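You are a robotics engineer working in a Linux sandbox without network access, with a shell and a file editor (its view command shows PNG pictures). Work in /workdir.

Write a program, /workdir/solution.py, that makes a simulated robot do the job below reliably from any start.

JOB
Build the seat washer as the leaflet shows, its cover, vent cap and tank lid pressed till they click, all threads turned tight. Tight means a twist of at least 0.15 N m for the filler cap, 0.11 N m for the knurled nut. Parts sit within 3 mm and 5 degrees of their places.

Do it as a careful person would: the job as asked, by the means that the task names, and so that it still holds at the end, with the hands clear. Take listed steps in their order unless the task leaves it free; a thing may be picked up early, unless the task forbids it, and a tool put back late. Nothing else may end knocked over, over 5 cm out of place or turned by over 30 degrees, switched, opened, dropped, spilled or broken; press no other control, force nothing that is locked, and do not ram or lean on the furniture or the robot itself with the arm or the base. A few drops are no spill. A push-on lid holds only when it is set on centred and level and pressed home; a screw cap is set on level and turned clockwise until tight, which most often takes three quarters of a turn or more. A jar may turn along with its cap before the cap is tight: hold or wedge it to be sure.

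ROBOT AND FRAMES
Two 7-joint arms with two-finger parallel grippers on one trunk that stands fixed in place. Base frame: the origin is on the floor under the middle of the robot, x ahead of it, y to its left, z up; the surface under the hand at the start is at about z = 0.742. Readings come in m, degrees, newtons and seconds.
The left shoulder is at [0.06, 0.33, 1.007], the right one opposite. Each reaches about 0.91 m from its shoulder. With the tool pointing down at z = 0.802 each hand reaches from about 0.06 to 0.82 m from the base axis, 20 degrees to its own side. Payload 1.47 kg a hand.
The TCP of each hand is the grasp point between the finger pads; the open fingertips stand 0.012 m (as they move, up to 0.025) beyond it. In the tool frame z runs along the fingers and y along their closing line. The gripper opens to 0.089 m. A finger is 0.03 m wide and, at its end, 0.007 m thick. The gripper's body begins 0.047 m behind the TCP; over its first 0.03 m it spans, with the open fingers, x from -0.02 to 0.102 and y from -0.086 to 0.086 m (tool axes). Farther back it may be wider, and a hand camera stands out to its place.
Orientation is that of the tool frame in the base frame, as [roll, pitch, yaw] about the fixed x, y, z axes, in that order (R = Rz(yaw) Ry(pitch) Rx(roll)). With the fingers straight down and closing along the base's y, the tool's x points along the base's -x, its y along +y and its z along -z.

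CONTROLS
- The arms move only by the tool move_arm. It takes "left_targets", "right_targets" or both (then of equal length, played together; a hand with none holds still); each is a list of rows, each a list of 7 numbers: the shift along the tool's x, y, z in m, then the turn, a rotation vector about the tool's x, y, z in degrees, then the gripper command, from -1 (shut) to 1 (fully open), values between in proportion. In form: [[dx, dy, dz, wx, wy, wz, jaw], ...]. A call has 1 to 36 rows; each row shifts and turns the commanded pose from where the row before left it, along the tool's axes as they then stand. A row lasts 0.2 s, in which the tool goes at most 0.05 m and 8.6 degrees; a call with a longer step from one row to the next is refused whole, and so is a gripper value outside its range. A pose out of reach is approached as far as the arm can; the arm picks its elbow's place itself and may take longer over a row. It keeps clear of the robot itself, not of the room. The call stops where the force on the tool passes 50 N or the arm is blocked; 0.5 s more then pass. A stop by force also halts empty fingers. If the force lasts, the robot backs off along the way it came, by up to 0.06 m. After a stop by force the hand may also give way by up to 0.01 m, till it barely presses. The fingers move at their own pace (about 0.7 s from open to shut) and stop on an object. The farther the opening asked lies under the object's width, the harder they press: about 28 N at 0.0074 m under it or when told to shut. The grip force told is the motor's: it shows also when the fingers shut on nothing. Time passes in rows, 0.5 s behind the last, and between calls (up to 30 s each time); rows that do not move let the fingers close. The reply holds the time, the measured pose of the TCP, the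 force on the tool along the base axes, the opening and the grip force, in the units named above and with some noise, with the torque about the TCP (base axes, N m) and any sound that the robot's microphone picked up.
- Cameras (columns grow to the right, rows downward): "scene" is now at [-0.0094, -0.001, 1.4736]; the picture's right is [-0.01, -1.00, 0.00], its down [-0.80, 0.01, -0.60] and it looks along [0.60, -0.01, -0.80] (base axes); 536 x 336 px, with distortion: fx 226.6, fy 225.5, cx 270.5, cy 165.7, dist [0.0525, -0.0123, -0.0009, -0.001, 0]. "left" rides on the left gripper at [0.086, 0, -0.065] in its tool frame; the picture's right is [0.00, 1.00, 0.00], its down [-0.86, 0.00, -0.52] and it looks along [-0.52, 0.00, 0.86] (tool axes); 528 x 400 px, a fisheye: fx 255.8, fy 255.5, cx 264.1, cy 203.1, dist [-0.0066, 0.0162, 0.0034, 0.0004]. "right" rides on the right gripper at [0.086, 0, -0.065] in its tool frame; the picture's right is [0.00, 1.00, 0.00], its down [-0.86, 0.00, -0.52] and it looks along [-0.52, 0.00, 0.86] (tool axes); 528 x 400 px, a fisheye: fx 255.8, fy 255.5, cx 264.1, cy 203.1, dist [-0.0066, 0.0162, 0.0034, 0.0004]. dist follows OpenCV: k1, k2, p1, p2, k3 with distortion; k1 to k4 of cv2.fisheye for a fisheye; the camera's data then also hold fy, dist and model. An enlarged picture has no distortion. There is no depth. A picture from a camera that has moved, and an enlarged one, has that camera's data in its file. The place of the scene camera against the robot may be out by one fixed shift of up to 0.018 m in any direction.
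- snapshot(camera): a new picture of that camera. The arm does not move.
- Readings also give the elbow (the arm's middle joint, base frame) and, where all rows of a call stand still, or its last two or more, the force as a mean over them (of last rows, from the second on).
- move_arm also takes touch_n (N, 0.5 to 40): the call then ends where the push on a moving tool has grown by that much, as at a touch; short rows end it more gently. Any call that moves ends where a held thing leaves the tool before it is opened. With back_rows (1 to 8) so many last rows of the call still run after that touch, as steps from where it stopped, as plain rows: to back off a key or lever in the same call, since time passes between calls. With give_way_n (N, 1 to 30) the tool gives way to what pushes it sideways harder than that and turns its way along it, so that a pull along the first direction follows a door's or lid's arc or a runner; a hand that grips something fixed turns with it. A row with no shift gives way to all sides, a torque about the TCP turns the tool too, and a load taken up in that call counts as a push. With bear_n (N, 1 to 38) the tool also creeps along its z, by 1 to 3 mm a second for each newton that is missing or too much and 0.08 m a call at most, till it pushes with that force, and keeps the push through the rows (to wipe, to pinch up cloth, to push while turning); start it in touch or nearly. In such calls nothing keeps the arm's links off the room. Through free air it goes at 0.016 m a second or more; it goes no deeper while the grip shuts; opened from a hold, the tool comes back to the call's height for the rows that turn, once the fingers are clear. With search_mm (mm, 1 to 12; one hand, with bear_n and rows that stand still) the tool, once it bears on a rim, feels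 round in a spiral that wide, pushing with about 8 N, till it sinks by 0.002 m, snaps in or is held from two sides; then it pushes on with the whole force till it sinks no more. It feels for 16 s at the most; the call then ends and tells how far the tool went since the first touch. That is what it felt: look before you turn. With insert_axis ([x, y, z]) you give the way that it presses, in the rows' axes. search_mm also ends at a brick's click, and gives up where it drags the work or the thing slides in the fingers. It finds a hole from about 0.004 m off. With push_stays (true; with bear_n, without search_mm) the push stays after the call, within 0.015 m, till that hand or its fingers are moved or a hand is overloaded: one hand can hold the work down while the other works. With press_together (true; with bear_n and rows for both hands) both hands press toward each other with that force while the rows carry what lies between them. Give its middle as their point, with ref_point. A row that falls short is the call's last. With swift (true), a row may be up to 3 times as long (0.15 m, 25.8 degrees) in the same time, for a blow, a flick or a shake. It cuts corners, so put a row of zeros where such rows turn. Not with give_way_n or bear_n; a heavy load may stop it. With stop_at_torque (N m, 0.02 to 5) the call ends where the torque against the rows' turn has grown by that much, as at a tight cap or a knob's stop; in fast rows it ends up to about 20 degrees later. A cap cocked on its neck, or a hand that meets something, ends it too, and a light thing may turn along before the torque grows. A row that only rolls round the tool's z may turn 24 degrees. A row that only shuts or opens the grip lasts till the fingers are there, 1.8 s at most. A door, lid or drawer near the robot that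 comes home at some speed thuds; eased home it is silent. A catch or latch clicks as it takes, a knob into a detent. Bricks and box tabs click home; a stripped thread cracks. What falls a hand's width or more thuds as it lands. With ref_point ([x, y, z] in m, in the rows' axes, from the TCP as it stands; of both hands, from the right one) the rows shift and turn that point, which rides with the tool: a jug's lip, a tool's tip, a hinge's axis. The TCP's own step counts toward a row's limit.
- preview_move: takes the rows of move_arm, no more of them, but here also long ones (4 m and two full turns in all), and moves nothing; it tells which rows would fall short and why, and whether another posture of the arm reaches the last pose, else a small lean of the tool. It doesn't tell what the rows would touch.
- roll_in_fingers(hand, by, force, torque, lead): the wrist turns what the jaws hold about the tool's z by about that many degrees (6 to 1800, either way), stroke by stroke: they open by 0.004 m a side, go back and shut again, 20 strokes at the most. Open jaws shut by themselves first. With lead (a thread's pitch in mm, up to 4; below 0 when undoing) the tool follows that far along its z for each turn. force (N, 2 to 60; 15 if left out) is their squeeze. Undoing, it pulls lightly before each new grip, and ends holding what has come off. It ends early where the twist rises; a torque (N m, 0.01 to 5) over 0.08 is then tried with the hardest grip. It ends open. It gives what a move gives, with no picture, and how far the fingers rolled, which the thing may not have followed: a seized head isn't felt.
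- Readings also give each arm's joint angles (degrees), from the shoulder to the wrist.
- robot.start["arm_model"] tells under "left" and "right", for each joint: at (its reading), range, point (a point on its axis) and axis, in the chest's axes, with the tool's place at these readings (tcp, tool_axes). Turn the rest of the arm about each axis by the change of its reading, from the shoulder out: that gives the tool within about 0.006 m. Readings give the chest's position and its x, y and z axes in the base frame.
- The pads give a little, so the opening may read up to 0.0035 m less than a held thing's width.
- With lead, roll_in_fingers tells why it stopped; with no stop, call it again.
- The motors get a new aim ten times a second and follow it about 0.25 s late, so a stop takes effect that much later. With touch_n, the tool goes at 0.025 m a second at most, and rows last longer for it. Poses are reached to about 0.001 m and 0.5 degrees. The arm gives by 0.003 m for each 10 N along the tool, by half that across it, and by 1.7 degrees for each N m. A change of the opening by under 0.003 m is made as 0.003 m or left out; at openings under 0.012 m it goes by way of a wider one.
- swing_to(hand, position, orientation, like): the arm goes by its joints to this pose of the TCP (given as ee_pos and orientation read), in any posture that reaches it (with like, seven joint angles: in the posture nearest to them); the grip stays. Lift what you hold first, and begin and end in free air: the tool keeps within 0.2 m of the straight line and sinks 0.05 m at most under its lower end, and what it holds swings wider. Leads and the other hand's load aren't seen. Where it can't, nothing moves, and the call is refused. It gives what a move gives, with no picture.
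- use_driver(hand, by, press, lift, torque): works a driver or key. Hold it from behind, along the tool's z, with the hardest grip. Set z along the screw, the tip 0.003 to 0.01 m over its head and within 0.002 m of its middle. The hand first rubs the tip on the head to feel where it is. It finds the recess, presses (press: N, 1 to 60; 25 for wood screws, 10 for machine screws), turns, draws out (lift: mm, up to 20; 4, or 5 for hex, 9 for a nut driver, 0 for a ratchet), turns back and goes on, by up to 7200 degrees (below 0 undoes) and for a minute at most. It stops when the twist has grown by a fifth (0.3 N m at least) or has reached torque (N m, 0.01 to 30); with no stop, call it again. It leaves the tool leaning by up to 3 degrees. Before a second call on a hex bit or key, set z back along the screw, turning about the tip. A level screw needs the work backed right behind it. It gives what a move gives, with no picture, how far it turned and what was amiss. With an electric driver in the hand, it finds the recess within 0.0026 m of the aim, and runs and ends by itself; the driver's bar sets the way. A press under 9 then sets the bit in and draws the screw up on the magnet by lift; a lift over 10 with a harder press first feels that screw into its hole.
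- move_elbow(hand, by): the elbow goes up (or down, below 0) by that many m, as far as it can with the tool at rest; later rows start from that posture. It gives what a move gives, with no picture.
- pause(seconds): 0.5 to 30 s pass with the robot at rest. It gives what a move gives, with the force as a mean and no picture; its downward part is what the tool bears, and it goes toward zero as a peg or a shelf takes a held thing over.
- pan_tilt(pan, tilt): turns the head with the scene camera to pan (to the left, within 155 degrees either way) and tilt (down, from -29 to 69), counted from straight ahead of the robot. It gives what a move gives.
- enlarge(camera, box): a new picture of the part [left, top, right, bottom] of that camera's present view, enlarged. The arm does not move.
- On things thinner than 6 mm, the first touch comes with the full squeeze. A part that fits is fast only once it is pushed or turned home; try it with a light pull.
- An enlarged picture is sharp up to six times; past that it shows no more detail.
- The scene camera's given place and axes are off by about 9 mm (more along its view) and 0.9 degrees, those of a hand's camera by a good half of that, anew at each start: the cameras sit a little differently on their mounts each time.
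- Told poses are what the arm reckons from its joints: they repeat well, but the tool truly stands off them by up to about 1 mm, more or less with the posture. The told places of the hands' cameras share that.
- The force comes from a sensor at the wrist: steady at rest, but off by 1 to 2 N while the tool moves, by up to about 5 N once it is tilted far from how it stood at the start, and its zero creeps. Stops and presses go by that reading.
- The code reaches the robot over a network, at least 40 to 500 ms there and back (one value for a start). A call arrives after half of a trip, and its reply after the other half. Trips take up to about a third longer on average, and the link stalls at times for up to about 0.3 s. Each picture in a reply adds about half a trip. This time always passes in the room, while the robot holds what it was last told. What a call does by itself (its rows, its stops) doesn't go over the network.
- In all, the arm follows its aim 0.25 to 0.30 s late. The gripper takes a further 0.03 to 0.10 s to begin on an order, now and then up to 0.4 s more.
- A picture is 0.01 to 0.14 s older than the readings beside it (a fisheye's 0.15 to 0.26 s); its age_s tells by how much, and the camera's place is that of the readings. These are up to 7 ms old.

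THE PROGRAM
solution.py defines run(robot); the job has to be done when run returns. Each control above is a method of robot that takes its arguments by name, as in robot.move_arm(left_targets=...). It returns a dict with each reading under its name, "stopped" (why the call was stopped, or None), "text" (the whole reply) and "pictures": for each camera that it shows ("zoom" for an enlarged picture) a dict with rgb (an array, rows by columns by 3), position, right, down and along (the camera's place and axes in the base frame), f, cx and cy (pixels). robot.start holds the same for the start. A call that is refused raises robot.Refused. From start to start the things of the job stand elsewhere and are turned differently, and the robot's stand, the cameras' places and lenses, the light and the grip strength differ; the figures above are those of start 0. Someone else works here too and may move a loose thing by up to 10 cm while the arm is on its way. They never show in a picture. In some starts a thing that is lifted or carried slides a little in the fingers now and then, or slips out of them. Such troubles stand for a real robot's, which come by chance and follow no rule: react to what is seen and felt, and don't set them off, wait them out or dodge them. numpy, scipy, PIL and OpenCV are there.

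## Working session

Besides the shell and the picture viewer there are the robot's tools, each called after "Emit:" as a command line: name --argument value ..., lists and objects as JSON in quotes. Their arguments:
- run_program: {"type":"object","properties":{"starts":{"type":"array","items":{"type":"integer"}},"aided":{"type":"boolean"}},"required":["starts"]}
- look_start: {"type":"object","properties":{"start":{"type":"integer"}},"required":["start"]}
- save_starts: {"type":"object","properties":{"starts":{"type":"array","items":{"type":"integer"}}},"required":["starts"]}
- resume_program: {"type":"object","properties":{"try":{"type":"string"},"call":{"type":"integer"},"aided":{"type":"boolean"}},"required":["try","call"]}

Start 0 reads:
clock: 0.0
left_ee_pos: [0.5638, 0.2366, 0.9893]
left_orientation: [-179.9, 0.0, -179.9]
left_contact_force: [0.0, 0.0, 0.0]
left_wrist_torque: [0.0, 0.0, 0.0]
left_finger_gap: 0.0888
left_grasp_force: 0.0
left_joint angles: [121.5, -42.1, -88.8, 101.5, -42.4, 82.3, -139.8]
left_elbow: [0.207, 0.4689, 1.225]
right_ee_pos: [0.4304, -0.1723, 1.0704]
right_orientation: [-180.0, 0.1, -180.0]
right_contact_force: [0.0, 0.0, 0.0]
right_wrist_torque: [0.0, 0.0, 0.0]
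right_finger_gap: 0.0888
right_grasp_force: 0.0
right_joint angles: [84.0, -25.4, -49.0, 114.8, -19.1, 82.8, -139.6]
right_elbow: [0.09, -0.428, 1.2871]
chest position: [0.0002, 0.0001, 1.0071]
chest axes: [[1.0, 0.0004, 0.0], [-0.0004, 1.0, 0.0], [0.0, 0.0, 1.0]]
head pan, tilt: [-0.6, 53.0]
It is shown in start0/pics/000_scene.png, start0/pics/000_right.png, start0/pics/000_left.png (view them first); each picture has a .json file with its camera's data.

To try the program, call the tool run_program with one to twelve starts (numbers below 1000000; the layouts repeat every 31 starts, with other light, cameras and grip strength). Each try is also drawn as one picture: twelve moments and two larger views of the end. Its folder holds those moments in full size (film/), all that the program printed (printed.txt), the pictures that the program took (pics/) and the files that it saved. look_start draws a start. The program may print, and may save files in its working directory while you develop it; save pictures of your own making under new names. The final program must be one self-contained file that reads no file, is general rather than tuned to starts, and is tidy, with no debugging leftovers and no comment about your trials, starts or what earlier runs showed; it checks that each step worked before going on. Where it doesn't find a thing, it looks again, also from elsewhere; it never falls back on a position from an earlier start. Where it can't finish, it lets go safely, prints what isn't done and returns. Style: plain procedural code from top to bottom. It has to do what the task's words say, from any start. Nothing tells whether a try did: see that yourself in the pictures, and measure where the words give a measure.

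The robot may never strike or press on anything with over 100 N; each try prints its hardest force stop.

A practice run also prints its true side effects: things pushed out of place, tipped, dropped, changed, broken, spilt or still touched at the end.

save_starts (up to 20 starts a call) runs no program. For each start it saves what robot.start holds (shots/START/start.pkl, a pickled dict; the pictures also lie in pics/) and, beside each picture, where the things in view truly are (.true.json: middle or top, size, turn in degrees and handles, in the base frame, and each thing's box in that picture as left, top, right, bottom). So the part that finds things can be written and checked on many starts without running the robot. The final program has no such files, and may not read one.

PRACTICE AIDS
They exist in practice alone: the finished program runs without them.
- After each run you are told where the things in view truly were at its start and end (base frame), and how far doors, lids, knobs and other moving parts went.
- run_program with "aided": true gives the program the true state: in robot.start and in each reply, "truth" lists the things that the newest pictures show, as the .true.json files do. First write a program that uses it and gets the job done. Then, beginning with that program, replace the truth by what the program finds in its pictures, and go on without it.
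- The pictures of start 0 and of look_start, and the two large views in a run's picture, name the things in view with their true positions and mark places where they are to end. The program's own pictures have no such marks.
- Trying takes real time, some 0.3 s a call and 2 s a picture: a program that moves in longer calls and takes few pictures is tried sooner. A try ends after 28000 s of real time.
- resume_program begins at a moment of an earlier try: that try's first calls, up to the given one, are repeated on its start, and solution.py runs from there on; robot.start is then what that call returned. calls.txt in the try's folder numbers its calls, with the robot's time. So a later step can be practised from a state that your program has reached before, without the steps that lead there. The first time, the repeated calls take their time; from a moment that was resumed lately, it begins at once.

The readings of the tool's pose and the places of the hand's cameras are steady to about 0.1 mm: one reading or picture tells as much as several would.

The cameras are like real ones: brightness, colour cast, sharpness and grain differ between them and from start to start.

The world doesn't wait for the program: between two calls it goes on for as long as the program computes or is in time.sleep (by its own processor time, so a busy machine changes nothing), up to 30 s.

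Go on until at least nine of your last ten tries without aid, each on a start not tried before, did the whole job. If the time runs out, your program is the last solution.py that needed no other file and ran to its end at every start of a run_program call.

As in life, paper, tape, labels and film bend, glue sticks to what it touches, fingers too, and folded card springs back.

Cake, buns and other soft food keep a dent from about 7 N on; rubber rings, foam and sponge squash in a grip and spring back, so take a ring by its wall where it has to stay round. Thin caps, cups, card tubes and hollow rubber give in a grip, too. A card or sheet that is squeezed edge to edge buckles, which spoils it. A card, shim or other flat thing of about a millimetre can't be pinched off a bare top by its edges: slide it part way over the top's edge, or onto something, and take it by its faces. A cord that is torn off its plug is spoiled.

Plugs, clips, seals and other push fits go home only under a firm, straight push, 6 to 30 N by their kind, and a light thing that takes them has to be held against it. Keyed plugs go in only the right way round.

```bash
cd /workdir; ls -laR . | head -50; cat start0/pics/*.json | head -150; nproc; free -g; python3 -V; pip list 2>/dev/null
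```

```text
.:
total 16
drwxr-xr-x  4 agent agent 4096 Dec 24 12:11 .
drwxr-xr-x 22 root  root  4096 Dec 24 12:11 ..
drwxr-xr-x  2 agent agent 4096 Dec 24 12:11 pics
drwxr-xr-x  3 agent agent 4096 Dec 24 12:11 start0

./pics:
total 8
drwxr-xr-x 2 agent agent 4096 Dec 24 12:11 .
drwxr-xr-x 4 agent agent 4096 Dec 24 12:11 ..

./start0:
total 12
drwxr-xr-x 3 agent agent 4096 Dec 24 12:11 .
drwxr-xr-x 4 agent agent 4096 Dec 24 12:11 ..
drwxr-xr-x 2 agent agent 4096 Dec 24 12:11 pics

./start0/pics:
total 832
drwxr-xr-x 2 agent agent   4096 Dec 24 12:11 .
drwxr-xr-x 3 agent agent   4096 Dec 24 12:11 ..
-rw-r--r-- 1 agent agent    271 Jan  1  1970 000_left.json
-rw-r--r-- 1 agent agent 269940 Jan  1  1970 000_left.png
-rw-r--r-- 1 agent agent    274 Jan  1  1970 000_right.json
-rw-r--r-- 1 agent agent 293133 Jan  1  1970 000_right.png
-rw-r--r-- 1 agent agent    278 Jan  1  1970 000_scene.json
-rw-r--r-- 1 agent agent 266039 Jan  1  1970 000_scene.png
{"position": [0.4778, 0.2368, 1.0539], "right": [-0.0021, 1.0, -0.0008], "down": [0.8561, 0.0022, 0.5169], "along": [0.5169, 0.0004, -0.8561], "f": 255.8, "cx": 264.1, "cy": 203.1, "fy": 255.5, "dist": [-0.0066, 0.0162, 0.0034, 0.0004], "model": "fisheye", "age_s": 0.24}{"position": [0.3444, -0.1725, 1.1345], "right": [0.0006, 1.0, -0.0002], "down": [0.8543, -0.0004, 0.5197], "along": [0.5197, -0.0004, -0.8543], "f": 255.8, "cx": 264.1, "cy": 203.1, "fy": 255.5, "dist": [-0.0066, 0.0162, 0.0034, 0.0004], "model": "fisheye", "age_s": 0.181}{"position": [-0.0094, -0.001, 1.4736], "right": [-0.0101, -0.9999, 0.0], "down": [-0.7986, 0.008, -0.6018], "along": [0.6017, -0.0061, -0.7987], "f": 226.6, "cx": 270.5, "cy": 165.7, "fy": 225.5, "dist": [0.0525, -0.0123, -0.0009, -0.001, 0], "model": "radial", "age_s": 0.035}2
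               total        used        free      shared  buff/cache   available
Mem:               3           0           3           0           0           3
Swap:              0           0           0
Python 3.13.15
```

View /workdir/start0/pics/000_scene.png

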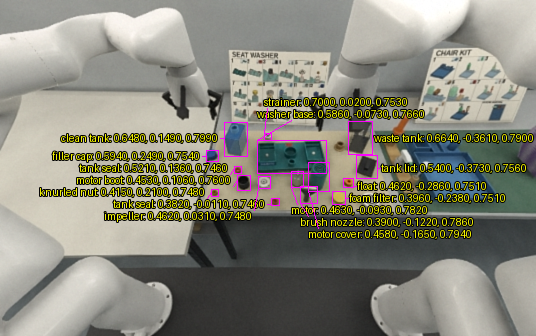

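View /workdir/start0/pics/000_right.png

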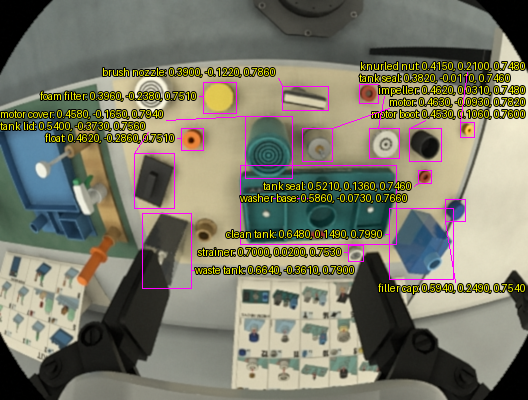

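View /workdir/start0/pics/000_left.png

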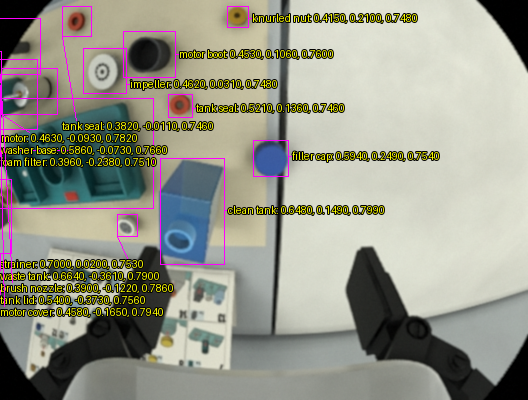

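Emit:
save_starts --starts '[0,1,2,3,4,5,6,7,8,9,10,11,12,13,14,15]'

```text
shots/0: start.pkl, pics/000_scene.true.json, pics/000_right.true.json, pics/000_left.true.json
shots/1: start.pkl, pics/000_scene.true.json, pics/000_right.true.json, pics/000_left.true.json
shots/2: start.pkl, pics/000_scene.true.json, pics/000_right.true.json, pics/000_left.true.json
shots/3: start.pkl, pics/000_scene.true.json, pics/000_right.true.json, pics/000_left.true.json
shots/4: start.pkl, pics/000_scene.true.json, pics/000_right.true.json, pics/000_left.true.json
shots/5: start.pkl, pics/000_scene.true.json, pics/000_right.true.json, pics/000_left.true.json
shots/6: start.pkl, pics/000_scene.true.json, pics/000_right.true.json, pics/000_left.true.json
shots/7: start.pkl, pics/000_scene.true.json, pics/000_right.true.json, pics/000_left.true.json
shots/8: start.pkl, pics/000_scene.true.json, pics/000_right.true.json, pics/000_left.true.json
shots/9: start.pkl, pics/000_scene.true.json, pics/000_right.true.json, pics/000_left.true.json
shots/10: start.pkl, pics/000_scene.true.json, pics/000_right.true.json, pics/000_left.true.json
shots/11: start.pkl, pics/000_scene.true.json, pics/000_right.true.json, pics/000_left.true.json
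shots/12: start.pkl, pics/000_scene.true.json, pics/000_right.true.json, pics/000_left.true.json
shots/13: start.pkl, pics/000_scene.true.json, pics/000_right.true.json, pics/000_left.true.json
shots/14: start.pkl, pics/000_scene.true.json, pics/000_right.true.json, pics/000_left.true.json
shots/15: start.pkl, pics/000_scene.true.json, pics/000_right.true.json, pics/000_left.true.json
```

Emit:
look_start --start 1

```text
clock: 0.0
left_ee_pos: [0.4283, 0.1747, 1.0072]
left_orientation: [179.9, 0.0, -180.0]
left_contact_force: [0.0, 0.0, 0.0]
left_wrist_torque: [0.0, 0.0, 0.0]
left_finger_gap: 0.0888
left_grasp_force: 0.1
left_joint angles: [39.0, -15.3, -14.5, 125.6, -4.1, 69.3, -153.6]
left_elbow: [0.0459, 0.358, 1.3032]
right_ee_pos: [0.4476, -0.1176, 1.0426]
right_orientation: [-179.9, -0.1, -180.0]
right_contact_force: [0.0, 0.0, 0.0]
right_wrist_torque: [0.0, 0.0, 0.0]
right_finger_gap: 0.0888
right_grasp_force: 0.0
right_joint angles: [42.7, -7.4, -13.1, 112.3, -1.7, 75.0, -149.8]
right_elbow: [0.0778, -0.3299, 1.304]
chest position: [0.0002, -0.0001, 1.0071]
chest axes: [[1.0, 0.0, 0.0], [0.0, 1.0, 0.0], [0.0, 0.0, 1.0]]
head pan, tilt: [-21.3, 46.0]
pictures: runs/002_start1/pics/000_scene.png, runs/002_start1/pics/000_right.png, runs/002_start1/pics/000_left.png
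```

```bash
cd /workdir; python3 -c "
import json,pickle
d=json.load(open('shots/0/pics/000_scene.true.json'))
print(type(d))
for t in (d if isinstance(d,list) else d.items()): print(t)
s=pickle.load(open('shots/0/start.pkl','rb'))
for k,v in s.items():
    if k!='pictures': print(k,':',str(v)[:1800])
print(s['pictures']['left'].keys())
"; python3 -c "import numpy,scipy,cv2,PIL;print(numpy.__version__,scipy.__version__,cv2.__version__,PIL.__version__)"; python3 -c "import torch" ; python3 -c "import sklearn"; python3 -c "import matplotlib"; which gcc g++ cc; df -h /workdir
```

```text
<class 'dict'>
('time_s', 0.0)
('things', [{'name': 'washer base', 'centre': [0.586, -0.073, 0.766], 'size': [0.27, 0.14, 0.048], 'yaw': -87.0, 'tilt': 0, 'foot_top_z': [0.742, 0.79], 'box': [257, 140, 326, 173]}, {'name': 'tank seal', 'centre': [0.382, -0.011, 0.746], 'size': [0.026, 0.026, 0.008], 'yaw': -57.0, 'tilt': 0, 'foot_top_z': [0.742, 0.751], 'box': [271, 198, 279, 205]}, {'name': 'tank seal', 'centre': [0.521, 0.136, 0.746], 'size': [0.026, 0.026, 0.008], 'yaw': -7.0, 'tilt': 0, 'foot_top_z': [0.742, 0.751], 'box': [234, 166, 241, 173]}, {'name': 'clean tank', 'centre': [0.648, 0.149, 0.799], 'size': [0.059, 0.093, 0.114], 'yaw': 78.0, 'tilt': 0, 'foot_top_z': [0.742, 0.856], 'box': [224, 122, 247, 156]}, {'name': 'strainer', 'centre': [0.7, 0.02, 0.753], 'size': [0.031, 0.031, 0.023], 'yaw': -45.0, 'tilt': 0, 'foot_top_z': [0.742, 0.765], 'box': [264, 133, 271, 140]}, {'name': 'waste tank', 'centre': [0.664, -0.361, 0.79], 'size': [0.059, 0.093, 0.096], 'yaw': 71.0, 'tilt': 0, 'foot_top_z': [0.742, 0.838], 'box': [348, 121, 372, 154]}, {'name': 'float', 'centre': [0.462, -0.286, 0.751], 'size': [0.03, 0.03, 0.018], 'yaw': -85.0, 'tilt': 0, 'foot_top_z': [0.742, 0.76], 'box':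 [343, 178, 353, 187]}, {'name': 'motor boot', 'centre': [0.453, 0.106, 0.76], 'size': [0.043, 0.043, 0.036], 'yaw': 82.0, 'tilt': 0, 'foot_top_z': [0.742, 0.778], 'box': [237, 175, 250, 190]}, {'name': 'motor', 'centre': [0.463, -0.093, 0.782], 'size': [0.036, 0.036, 0.081], 'yaw': 117.0, 'tilt': 0, 'foot_top_z': [0.742, 0.823], 'box': [291, 171, 303, 187]}, {'name': 'impeller', 'centre': [0.462, 0.031, 0.748], 'size': [0.047, 0.047, 0.012], 'yaw': 106.0, 'tilt': 0, 'foot_top_z': [0.742, 0.754], 'box': [258, 176, 270, 188]}, {'name': 'foam filter', 'centre': [0.396, -0.238, 0.751], 'size': [0.044, 0.044, 0.018], 'yaw': -7.0, 'tilt': 0, 'foot_top_z': [0.742, 0.76], 'box': [332, 191, 345, 204]}, {'name': 'brush nozzle', 'centre': [0.39, -0.122, 0.786], 'size': [0.054, 0.02, 0.088], 'yaw': 82.0, 'tilt': 0, 'foot_top_z': [0.742, 0.83], 'box': [300, 186, 317, 203]}, {'name': 'filler cap', 'centre': [0.594, 0.249, 0.754], 'size': [0.042, 0.042, 0.024], 'yaw': -25.0, 'tilt': 8, 'foot_top_z': [0.738, 0.769], 'box': [206, 150, 218, 161]}, {'name': 'tank lid', 'centre': [0.54, -0.373, 0.756], 'size': [0.059, 0.093, 0.028], 'yaw': -117.0, 'tilt': 0, 'foot_top_z': [0.742, 0.769], 'box': [356, 155, 377, 178]}, {'name': 'knurled nut', 'centre': [0.415, 0.21, 0.748], 'size': [0.022, 0.022, 0.013], 'yaw': 31.0, 'tilt': 0, 'foot_top_z': [0.742, 0.755], 'box': [211, 189, 218, 196]}, {'name': 'motor cover', 'centre': [0.458, -0.165, 0.794], 'size': [0.058, 0.058, 0.104], 'yaw': -95.0, 'tilt': 0, 'foot_top_z': [0.742, 0.846], 'box': [308, 162, 329, 191]}])
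stopped : None
text : clock: 0.0
left_ee_pos: [0.5638, 0.2366, 0.9893]
left_orientation: [-179.9, 0.0, -179.9]
left_contact_force: [0.0, 0.0, 0.0]
left_wrist_torque: [0.0, 0.0, 0.0]
left_finger_gap: 0.0888
left_grasp_force: 0.0
left_joint angles: [121.5, -42.1, -88.8, 101.5, -42.4, 82.3, -139.8]
left_elbow: [0.207, 0.4689, 1.225]
right_ee_pos: [0.4304, -0.1723, 1.0704]
right_orientation: [-180.0, 0.1, -180.0]
right_contact_force: [0.0, 0.0, 0.0]
right_wrist_torque: [0.0, 0.0, 0.0]
right_finger_gap: 0.0888
right_grasp_force: 0.0
right_joint angles: [84.0, -25.4, -49.0, 114.8, -19.1, 82.8, -139.6]
right_elbow: [0.09, -0.428, 1.2871]
chest position: [0.0002, 0.0001, 1.0071]
chest axes: [[1.0, 0.0004, 0.0], [-0.0004, 1.0, 0.0], [0.0, 0.0, 1.0]]
head pan, tilt: [-0.6, 53.0]
clock : 0.0
left_ee_pos : [0.5638, 0.2366, 0.9893]
left_orientation : [-179.9, 0.0, -179.9]
left_contact_force : [0.0, 0.0, 0.0]
left_wrist_torque : [0.0, 0.0, 0.0]
left_finger_gap : 0.0888
left_grasp_force : 0.0
left_joint angles : [121.5, -42.1, -88.8, 101.5, -42.4, 82.3, -139.8]
left_elbow : [0.207, 0.4689, 1.225]
right_ee_pos : [0.4304, -0.1723, 1.0704]
right_orientation : [-180.0, 0.1, -180.0]
right_contact_force : [0.0, 0.0, 0.0]
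right_wrist_torque : [0.0, 0.0, 0.0]
right_finger_gap : 0.0888
right_grasp_force : 0.0
right_joint angles : [84.0, -25.4, -49.0, 114.8, -19.1, 82.8, -139.6]
right_elbow : [0.09, -0.428, 1.2871]
chest position : [0.0002, 0.0001, 1.0071]
chest axes : [[1.0, 0.0004, 0.0], [-0.0004, 1.0, 0.0], [0.0, 0.0, 1.0]]
head pan, tilt : [-0.6, 53.0]
arm_model : {'left': {'at': [121.51, -42.05, -88.8, 101.48, -42.44, 82.3, -139.8], 'range': [[-175.0, 175.0], [-116.0, 118.0], [-175.0, 175.0], [-3.0, 181.0], [-175.0, 175.0], [-95.0, 178.0], [-175.0, 175.0]], 'point': [[0.06, 0.33, 0.0], [0.06, 0.33, 0.0], [0.1626, 0.4973, 0.2176], [0.2069, 0.4692, 0.2183], [0.506, 0.2856, 0.229], [0.506, 0.2856, 0.229], [0.5641, 0.2365, 0.132]], 'axis': [[0.0, 0.0, -1.0], [0.8526, -0.5226, 0.0], [-0.35, -0.5711, -0.7425], [0.4058, 0.6219, -0.6697], [-0.7577, 0.6387, 0.1339], [0.6443, 0.7647, -0.0012], [0.0008, 0.001, 1.0]], 'slides': [False, False, False, False, False, False, False], 'tcp': [0.564, 0.2364, -0.0178], 'tool_axes': [[-1.0, -0.0015, 0.0008], [-0.0015, 1.0, -0.001], [-0.0008, -0.001, -1.0]]}, 'right': {'at': [83.96, -25.37, -48.98, 114.76, -19.1, 82.84, -139.63], 'range': [[-175.0, 175.0], [-116.0, 118.0], [-175.0, 175.0], [-3.0, 181.0], [-175.0, 175.0], [-95.0, 178.0], [-175.0, 175.0]], 'point': [[0.06, -0.33, 0.0], [0.06, -0.33, 0.0], [0.0468, -0.4548, 0.2648], [0.0895, -0.428, 0.2795], [0.3719, -0.2216, 0.3101], [0.3719, -0.2216, 0.3101], [0.4301, -0.1725, 0.2132]], 'axis': [[0.0, 0.0, 1.0], [-0.9945, 0.1052, 0.0], [-0.0451, -0.426, 0.9036], [-0.5809, 0.747, 0.3233], [0.7569, 0.6418, -0.1231], [-0.6469, 0.7626, -0.0016], [0.0023, -0.0002, -1.0]], 'slides': [False, False, False, False, False, False, False], 'tcp': [0.4304, -0.1725, 0.0634], 'tool_axes': [[-1.0, 0.0011, -0.0023], [0.0011, 1.0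, -0.0002], [0.0023, -0.0002, -1.0]]}}
dict_keys(['position', 'right', 'down', 'along', 'f', 'cx', 'cy', 'fy', 'dist', 'model', 'age_s', 'rgb'])
2.3.5 1.16.1 4.12.0 12.3.0
Filesystem      Size  Used Avail Use% Mounted on
/dev/vda        252G  1.4G   80G   2% /Traceback (most recent call last):
  File "<string>", line 1, in <module>
    import torch
ModuleNotFoundError: No module named 'torch'
Traceback (most recent call last):
  File "<string>", line 1, in <module>
    import sklearn
ModuleNotFoundError: No module named 'sklearn'
Traceback (most recent call last):
  File "<string>", line 1, in <module>
    import matplotlib
ModuleNotFoundError: No module named 'matplotlib'
which: no gcc in (/usr/local/sbin:/usr/local/bin:/usr/sbin:/usr/bin:/sbin:/bin)
which: no g++ in (/usr/local/sbin:/usr/local/bin:/usr/sbin:/usr/bin:/sbin:/bin)
which: no cc in (/usr/local/sbin:/usr/local/bin:/usr/sbin:/usr/bin:/sbin:/bin)
```

View /workdir/runs/002_start1/pics/000_scene.png

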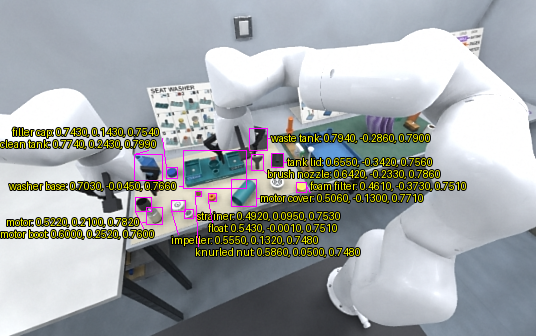

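```bash
cd /workdir; cat > solution.py <<'E'
import numpy as np
from PIL import Image
def run(robot):
    r=robot.enlarge(camera="scene", box=[225,45,335,135])
    print(r['text']); print({k:(v if k!='rgb' else v.shape) for k,v in r['pictures']['zoom'].items()})
    r=robot.swing_to(hand="right", position=[0.50,-0.35,1.1], orientation=[180,0,180])
    print(r['text'])
    r=robot.enlarge(camera="scene", box=[225,45,335,135])
    r=robot.enlarge(camera="scene", box=[200,110,300,210])
    r=robot.enlarge(camera="scene", box=[290,110,390,210])
    r=robot.snapshot(camera="scene")
    print(r.keys(), r['pictures'].keys())
E
python3 - <<'E'
import json,glob
for s in range(16):
    th={}
    for c in ['scene','left','right']:
        for t in json.load(open(f'/workdir/shots/{s}/pics/000_{c}.true.json'))['things']:
            th[(t['name'],tuple(t['centre']))]=t
    print(s,len(th), '; '.join(f"{t['name']} {t['centre']} y{t['yaw']:.0f} t{t['tilt']}" for t in th.values() if t['tilt']>1 or t['name']=='washer base'))
E
```

```text
0 16 washer base [0.586, -0.073, 0.766] y-87 t0; filler cap [0.594, 0.249, 0.754] y-25 t8
1 16 washer base [0.703, -0.045, 0.766] y-93 t0; motor cover [0.506, -0.13, 0.771] y-52 t90
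2 16 washer base [0.645, -0.09, 0.766] y-90 t0; motor cover [0.776, -0.292, 0.771] y54 t90
3 16 washer base [0.722, -0.151, 0.766] y-95 t0; motor cover [0.49, -0.098, 0.771] y166 t90
4 16 washer base [0.645, -0.04, 0.766] y-90 t0; clean tank [0.478, 0.302, 0.799] y-112 t2; motor cover [0.477, -0.172, 0.771] y-165 t90
5 16 washer base [0.688, -0.182, 0.766] y-4 t0; motor cover [0.536, -0.412, 0.771] y-7 t90
6 16 washer base [0.678, 0.074, 0.766] y-92 t0; motor cover [0.484, 0.007, 0.771] y179 t90
7 16 washer base [0.713, -0.087, 0.766] y-92 t0; motor cover [0.551, 0.029, 0.771] y25 t90
8 16 washer base [0.612, -0.136, 0.766] y-88 t0; motor cover [0.365, 0.022, 0.771] y88 t90
9 16 washer base [0.683, 0.057, 0.766] y-89 t0; motor cover [0.524, -0.009, 0.771] y-15 t90
10 16 washer base [0.579, -0.074, 0.766] y-89 t0
11 16 washer base [0.648, 0.03, 0.766] y-89 t0; tank lid [0.561, -0.326, 0.756] y101 t4; motor cover [0.424, 0.14, 0.771] y-108 t90
12 16 washer base [0.667, -0.067, 0.766] y107 t0; motor cover [0.508, -0.036, 0.771] y-85 t90
13 16 washer base [0.695, -0.09, 0.766] y-90 t0; motor cover [0.573, -0.199, 0.771] y98 t90
14 16 washer base [0.633, 0.058, 0.766] y-90 t0; motor cover [0.423, 0.067, 0.771] y101 t90
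15 16 washer base [0.62, 0.082, 0.766] y-91 t0; motor cover [0.47, 0.007, 0.771] y150 t90
```

Emit:
run_program --starts '[0]'

```text
start 0: the program ran to its end; ended at 3 s after 6 calls; force stops 0; side effects: none; picture: runs/003_start0/film.png
truly, at the start (base frame, m): washer base middle [0.586, -0.073, 0.766], turned -87.0 degrees; tank seal middle [0.382, -0.011, 0.746], turned -57.0 degrees; tank seal middle [0.521, 0.136, 0.746], turned -7.0 degrees; clean tank middle [0.648, 0.149, 0.799], turned 78.0 degrees; strainer middle [0.7, 0.02, 0.753], turned -45.0 degrees; waste tank middle [0.664, -0.361, 0.79], turned 71.0 degrees; float middle [0.462, -0.286, 0.751], turned -85.0 degrees; motor boot middle [0.453, 0.106, 0.76], turned 82.0 degrees; motor middle [0.463, -0.093, 0.782], turned 117.0 degrees; impeller middle [0.462, 0.031, 0.748], turned 106.0 degrees; foam filter middle [0.396, -0.238, 0.751], turned -7.0 degrees; brush nozzle middle [0.39, -0.122, 0.786], turned 82.0 degrees; filler cap middle [0.594, 0.249, 0.754], turned -25.0 degrees; tank lid middle [0.54, -0.373, 0.756], turned -117.0 degrees; knurled nut middle [0.415, 0.21, 0.748], turned 31.0 degrees; motor cover middle [0.458, -0.165, 0.794], turned -95.0 degrees
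truly, at the end (base frame, m): washer base middle [0.586, -0.073, 0.766], turned -87.0 degrees; tank seal middle [0.382, -0.011, 0.746], turned -57.0 degrees; tank seal middle [0.521, 0.136, 0.746], turned -7.0 degrees; clean tank middle [0.648, 0.149, 0.799], turned 78.0 degrees; strainer middle [0.7, 0.02, 0.753], turned -45.0 degrees; waste tank middle [0.664, -0.361, 0.79], turned 71.0 degrees; float middle [0.462, -0.286, 0.751], turned -85.0 degrees; motor boot middle [0.453, 0.106, 0.76], turned 82.0 degrees; motor middle [0.463, -0.093, 0.782], turned 117.0 degrees; impeller middle [0.462, 0.031, 0.748], turned 106.0 degrees; foam filter middle [0.396, -0.238, 0.751], turned -7.0 degrees; brush nozzle middle [0.39, -0.122, 0.786], turned 82.0 degrees; filler cap middle [0.594, 0.249, 0.754], turned -25.0 degrees; tank lid middle [0.54, -0.373, 0.756], turned -117.0 degrees; knurled nut middle [0.415, 0.21, 0.748], turned 31.0 degrees; motor cover middle [0.458, -0.165, 0.794], turned -95.0 degrees
3.73 times; it has an f, cx and cy of its own
{'position': array([-9.4000e-03, -1.0000e-03,  1.4736e+00]), 'right': array([-0.0105, -0.9999,  0.    ]), 'down': array([-0.7986,  0.0084, -0.6018]), 'along': array([ 0.6017, -0.0063, -0.7987]), 'f': 846.2, 'cx': 232.6, 'cy': 446.2, 'age_s': 0.018, 'rgb': (332, 536, 3)}
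clock: 1.8
left_ee_pos: [0.5642, 0.236, 0.9892]
left_orientation: [-179.9, 0.0, -179.9]
left_contact_force: [-0.1, 0.2, 0.1]
left_wrist_torque: [-0.04, -0.02, 0.0]
left_finger_gap: 0.0888
left_grasp_force: 0.0
left_joint angles: [121.6, -42.1, -88.9, 101.4, -42.4, 82.3, -139.8]
left_elbow: [0.207, 0.4689, 1.225]
right_ee_pos: [0.5, -0.3508, 1.0999]
right_orientation: [179.9, 0.2, -180.0]
right_contact_force: [0.0, 0.3, -0.2]
right_wrist_torque: [-0.05, -0.01, 0.0]
right_finger_gap: 0.0888
right_grasp_force: 0.1
right_joint angles: [82.0, -27.4, -66.4, 101.9, -24.9, 89.7, -161.8]
right_elbow: [0.0911, -0.4522, 1.2772]
chest position: [0.0002, -0.0, 1.0071]
chest axes: [[1.0, -0.0001, 0.0], [0.0001, 1.0, 0.0], [0.0, 0.0, 1.0]]
head pan, tilt: [-0.6, 53.0]
dict_keys(['stopped', 'text', 'taken', 'pictures']) dict_keys(['scene'])
```

```bash
cd /workdir; ls -R runs/003_start0 | head -50; cat runs/003_start0/calls.txt; ls pics
```

```text
runs/003_start0:
calls.txt
film
film.png
pics
printed.txt
solution.py

runs/003_start0/film:
00_0s.png
01_0s.png
02_0s.png
03_3s.png
04_3s.png
05_3s.png
06_3s.png
07_3s.png
08_3s.png
09_3s.png
10_3s.png
11_3s.png

runs/003_start0/pics:
000_left.json
000_left.png
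000_right.json
000_right.png
000_scene.json
000_scene.png
001_zoom.json
001_zoom.png
003_zoom.json
003_zoom.png
004_zoom.json
004_zoom.png
005_zoom.json
005_zoom.png
006_scene.json
006_scene.png
1 0.1 s enlarge
2 1.8 s swing_to
3 2.0 s enlarge
4 2.4 s enlarge
5 2.8 s enlarge
6 3.1 s snapshot
```

View /workdir/runs/003_start0/pics/003_zoom.png

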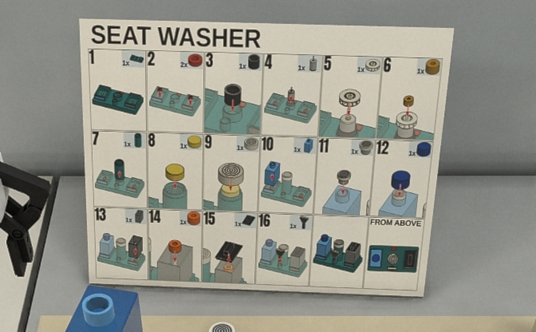

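View /workdir/runs/003_start0/film.png

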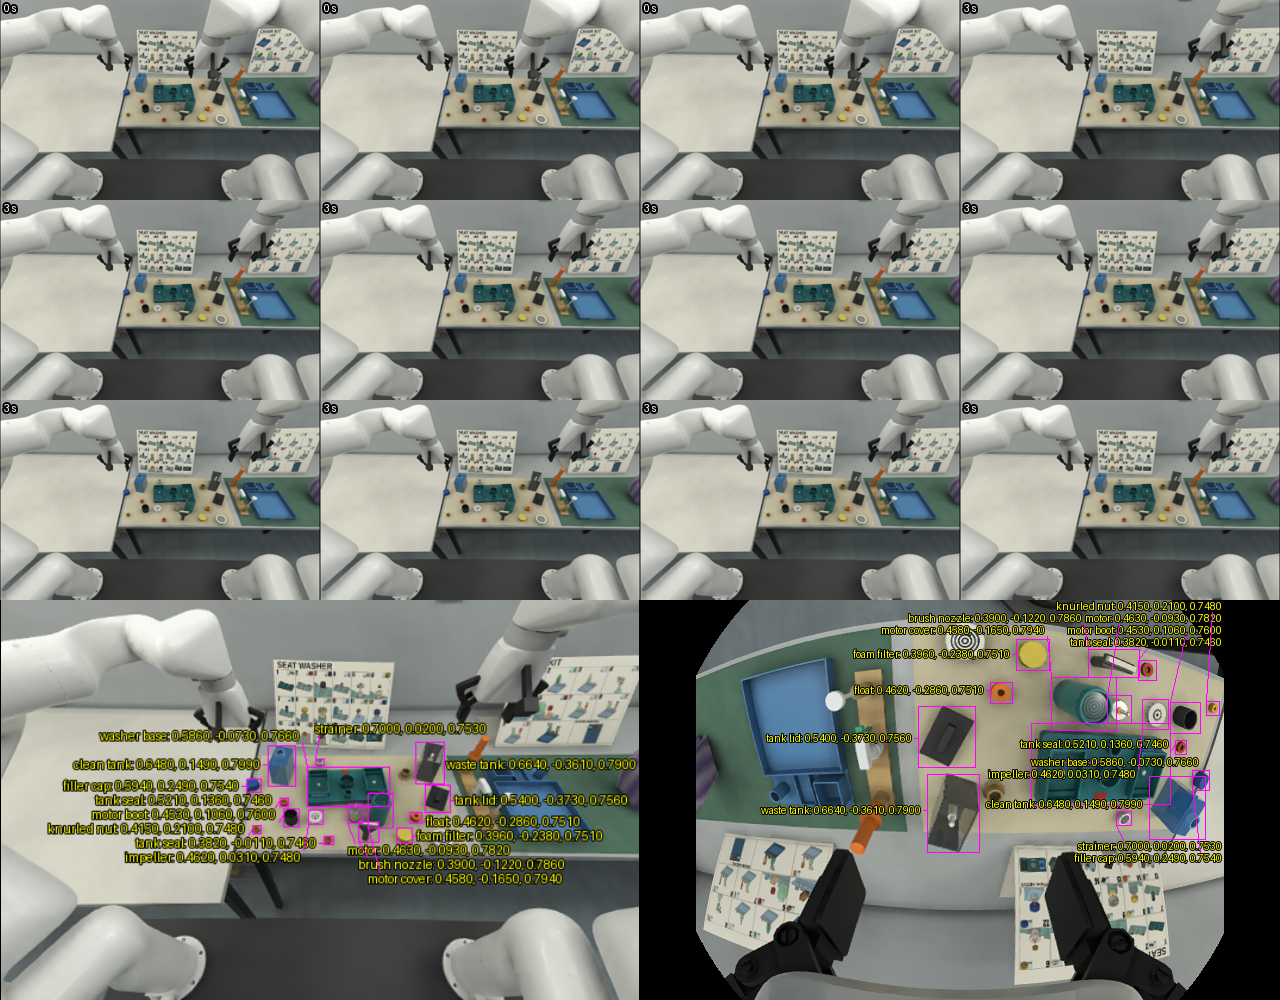

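```bash
cd /workdir; cat > solution.py <<'E'
import numpy as np
from PIL import Image
from scipy.spatial.transform import Rotation as Rot
def run(robot):
    R=Rot.from_euler('y',-35,degrees=True)*Rot.from_euler('xyz',[180,0,180],degrees=True)
    r=robot.swing_to(hand="left", position=[0.5,0.35,1.05], orientation=[180,0,180])
    r=robot.swing_to(hand="right", position=[0.62,-0.08,0.97], orientation=list(R.as_euler('xyz',degrees=True)))
    r=robot.snapshot(camera="right")
    print(r['text'], r['taken'])
    r=robot.enlarge(camera="right", box=[130,60,400,260])
E
cat > mont.py <<'E'
import sys
from PIL import Image
def mont(files,out,cols=2,scale=1.0):
    ims=[Image.open(f).convert('RGB') if isinstance(f,str) else Image.fromarray(f) for f in files]
    if scale!=1: ims=[i.resize((int(i.width*scale),int(i.height*scale)),Image.LANCZOS) for i in ims]
    w=max(i.width for i in ims);h=max(i.height for i in ims)
    rows=(len(ims)+cols-1)//cols
    M=Image.new('RGB',(w*cols,h*rows))
    for k,i in enumerate(ims): M.paste(i,((k%cols)*w,(k//cols)*h))
    M.save(out)
if __name__=='__main__':
    mont(sys.argv[4:],sys.argv[1],int(sys.argv[2]),float(sys.argv[3]))
E
```

```text
(no output)
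```

Emit:
run_program --starts '[0]'

```text
start 0: the program ran to its end; ended at 5 s after 4 calls; force stops 0; side effects: none; picture: runs/004_start0/film.png
truly, at the start (base frame, m): washer base middle [0.586, -0.073, 0.766], turned -87.0 degrees; tank seal middle [0.382, -0.011, 0.746], turned -57.0 degrees; tank seal middle [0.521, 0.136, 0.746], turned -7.0 degrees; clean tank middle [0.648, 0.149, 0.799], turned 78.0 degrees; strainer middle [0.7, 0.02, 0.753], turned -45.0 degrees; waste tank middle [0.664, -0.361, 0.79], turned 71.0 degrees; float middle [0.462, -0.286, 0.751], turned -85.0 degrees; motor boot middle [0.453, 0.106, 0.76], turned 82.0 degrees; motor middle [0.463, -0.093, 0.782], turned 117.0 degrees; impeller middle [0.462, 0.031, 0.748], turned 106.0 degrees; foam filter middle [0.396, -0.238, 0.751], turned -7.0 degrees; brush nozzle middle [0.39, -0.122, 0.786], turned 82.0 degrees; filler cap middle [0.594, 0.249, 0.754], turned -25.0 degrees; tank lid middle [0.54, -0.373, 0.756], turned -117.0 degrees; knurled nut middle [0.415, 0.21, 0.748], turned 31.0 degrees; motor cover middle [0.458, -0.165, 0.794], turned -95.0 degrees
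truly, at the end (base frame, m): washer base middle [0.586, -0.073, 0.766], turned -87.0 degrees; tank seal middle [0.382, -0.011, 0.746], turned -57.0 degrees; tank seal middle [0.521, 0.136, 0.746], turned -7.0 degrees; clean tank middle [0.648, 0.149, 0.799], turned 78.0 degrees; strainer middle [0.7, 0.02, 0.753], turned -45.0 degrees; waste tank middle [0.664, -0.361, 0.79], turned 71.0 degrees; float middle [0.462, -0.286, 0.751], turned -85.0 degrees; motor boot middle [0.453, 0.106, 0.76], turned 82.0 degrees; motor middle [0.463, -0.093, 0.782], turned 117.0 degrees; impeller middle [0.462, 0.031, 0.748], turned 106.0 degrees; foam filter middle [0.396, -0.238, 0.751], turned -7.0 degrees; brush nozzle middle [0.39, -0.122, 0.786], turned 82.0 degrees; filler cap middle [0.594, 0.249, 0.754], turned -25.0 degrees; tank lid middle [0.54, -0.373, 0.756], turned -117.0 degrees; knurled nut middle [0.415, 0.21, 0.748], turned 31.0 degrees; motor cover middle [0.458, -0.165, 0.794], turned -95.0 degrees
taken
```

```bash
cd /workdir; python3 mont.py v.png 2 1 runs/004_start0/pics/003_right.png runs/004_start0/pics/004_zoom.png; cat runs/004_start0/printed.txt runs/004_start0/pics/004_zoom.json
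```

```text
taken 
{"position": [0.5129, -0.0805, 0.9728], "right": [-0.002, 1.0, -0.0008], "down": [0.4015, 0.0015, 0.9159], "along": [0.9159, 0.0016, -0.4015], "f": 398.8, "cx": 261.6, "cy": 354.0, "age_s": 0.172}
```

View /workdir/v.png

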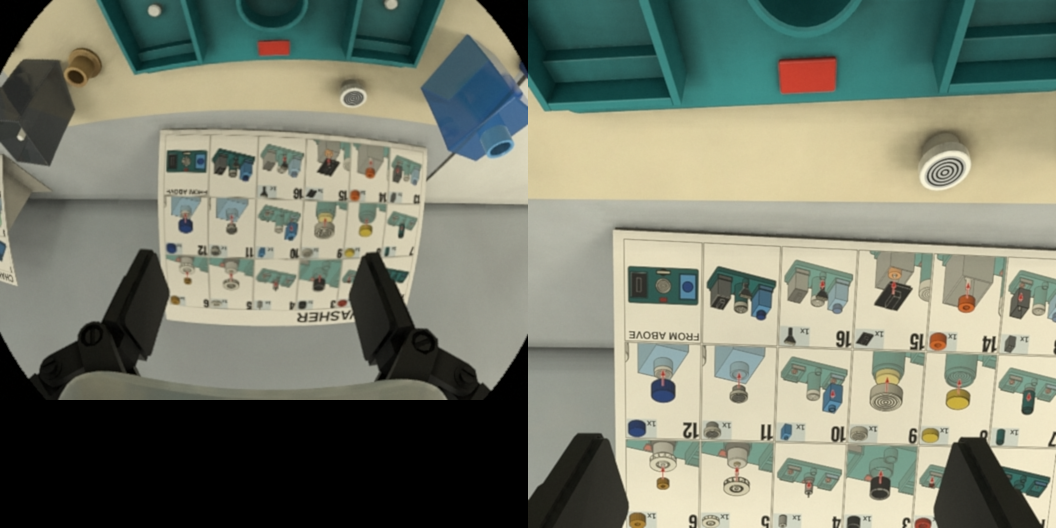

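```bash
cd /workdir; cat > solution.py <<'E'
import numpy as np, cv2
from PIL import Image
from scipy.spatial.transform import Rotation as Rot
def run(robot):
    R=Rot.from_euler('y',-35,degrees=True)*Rot.from_euler('xyz',[180,0,180],degrees=True)
    r=robot.swing_to(hand="left", position=[0.5,0.35,1.05], orientation=[180,0,180])
    k=0
    for y in (0.05,-0.17):
      r=robot.swing_to(hand="right", position=[0.66,y,1.04], orientation=list(R.as_euler('xyz',degrees=True)))
      robot.pause(seconds=0.5)
      r=robot.snapshot(camera="right")
      for v in (60,120,180):
        for u in ((130,210,290) if y>0 else (190,270,350)):
            r=robot.enlarge(camera="right", box=[u,v,u+100,v+76])
E
```

```text
(no output)
```

Emit:
run_program --starts '[0]'

```text
start 0: the program ran to its end; ended at 15 s after 25 calls; force stops 0; side effects: none; picture: runs/005_start0/film.png
truly, at the start (base frame, m): washer base middle [0.586, -0.073, 0.766], turned -87.0 degrees; tank seal middle [0.382, -0.011, 0.746], turned -57.0 degrees; tank seal middle [0.521, 0.136, 0.746], turned -7.0 degrees; clean tank middle [0.648, 0.149, 0.799], turned 78.0 degrees; strainer middle [0.7, 0.02, 0.753], turned -45.0 degrees; waste tank middle [0.664, -0.361, 0.79], turned 71.0 degrees; float middle [0.462, -0.286, 0.751], turned -85.0 degrees; motor boot middle [0.453, 0.106, 0.76], turned 82.0 degrees; motor middle [0.463, -0.093, 0.782], turned 117.0 degrees; impeller middle [0.462, 0.031, 0.748], turned 106.0 degrees; foam filter middle [0.396, -0.238, 0.751], turned -7.0 degrees; brush nozzle middle [0.39, -0.122, 0.786], turned 82.0 degrees; filler cap middle [0.594, 0.249, 0.754], turned -25.0 degrees; tank lid middle [0.54, -0.373, 0.756], turned -117.0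 degrees; knurled nut middle [0.415, 0.21, 0.748], turned 31.0 degrees; motor cover middle [0.458, -0.165, 0.794], turned -95.0 degrees
truly, at the end (base frame, m): washer base middle [0.586, -0.073, 0.766], turned -87.0 degrees; tank seal middle [0.382, -0.011, 0.746], turned -57.0 degrees; tank seal middle [0.521, 0.136, 0.746], turned -7.0 degrees; clean tank middle [0.648, 0.149, 0.799], turned 78.0 degrees; strainer middle [0.7, 0.02, 0.753], turned -45.0 degrees; waste tank middle [0.664, -0.361, 0.79], turned 71.0 degrees; float middle [0.462, -0.286, 0.751], turned -85.0 degrees; motor boot middle [0.453, 0.106, 0.76], turned 82.0 degrees; motor middle [0.463, -0.093, 0.782], turned 117.0 degrees; impeller middle [0.462, 0.031, 0.748], turned 106.0 degrees; foam filter middle [0.396, -0.238, 0.751], turned -7.0 degrees; brush nozzle middle [0.39, -0.122, 0.786], turned 82.0 degrees; filler cap middle [0.594, 0.249, 0.754], turned -25.0 degrees; tank lid middle [0.54, -0.373, 0.756], turned -117.0 degrees; knurled nut middle [0.415, 0.21, 0.748], turned 31.0 degrees; motor cover middle [0.458, -0.165, 0.794], turned -95.0 degrees
```

```bash
cd /workdir; ls runs/005_start0/pics/; python3 mont.py v.png 2 1 runs/005_start0/pics/0[0-9][1-9]_right.png
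```

```text
000_left.json
000_left.png
000_right.json
000_right.png
000_scene.json
000_scene.png
004_right.json
004_right.png
005_zoom.json
005_zoom.png
007_zoom.json
007_zoom.png
008_zoom.json
008_zoom.png
009_zoom.json
009_zoom.png
010_zoom.json
010_zoom.png
011_zoom.json
011_zoom.png
012_zoom.json
012_zoom.png
013_zoom.json
013_zoom.png
014_zoom.json
014_zoom.png
018_right.json
018_right.png
019_zoom.json
019_zoom.png
020_zoom.json
020_zoom.png
021_zoom.json
021_zoom.png
022_zoom.json
022_zoom.png
023_zoom.json
023_zoom.png
024_zoom.json
024_zoom.png
025_zoom.json
025_zoom.png
026_zoom.json
026_zoom.png
027_zoom.json
027_zoom.png
```

View /workdir/v.png

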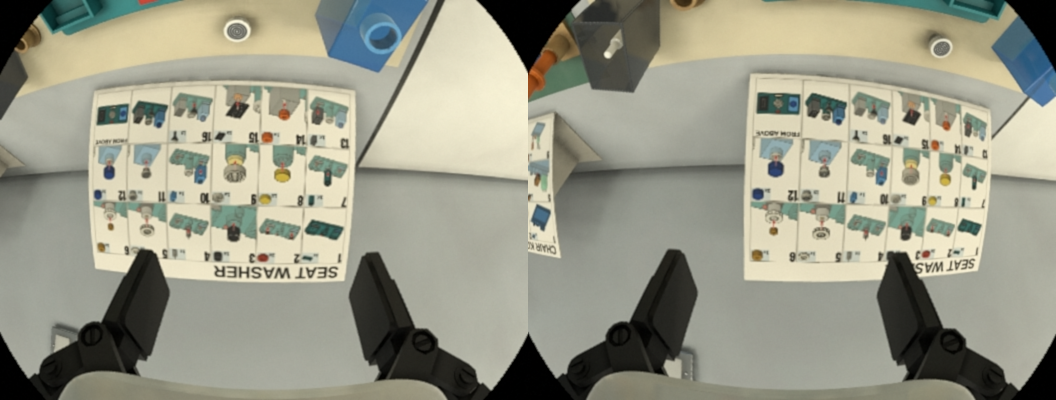

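```bash
cd /workdir; python3 - <<'E'
from PIL import Image
import numpy as np
from mont import mont
p='runs/005_start0/pics/%03d_zoom.png'
f=lambda k: np.array(Image.open(p%k).convert('RGB'))[::-1,::-1]
mont([f(k) for k in (14,13,12,11,10,9)],'v.png',3)
mont([f(k) for k in (8,7,5,20,19,22)],'v2.png',3)
E
```

```text
(no output)
```

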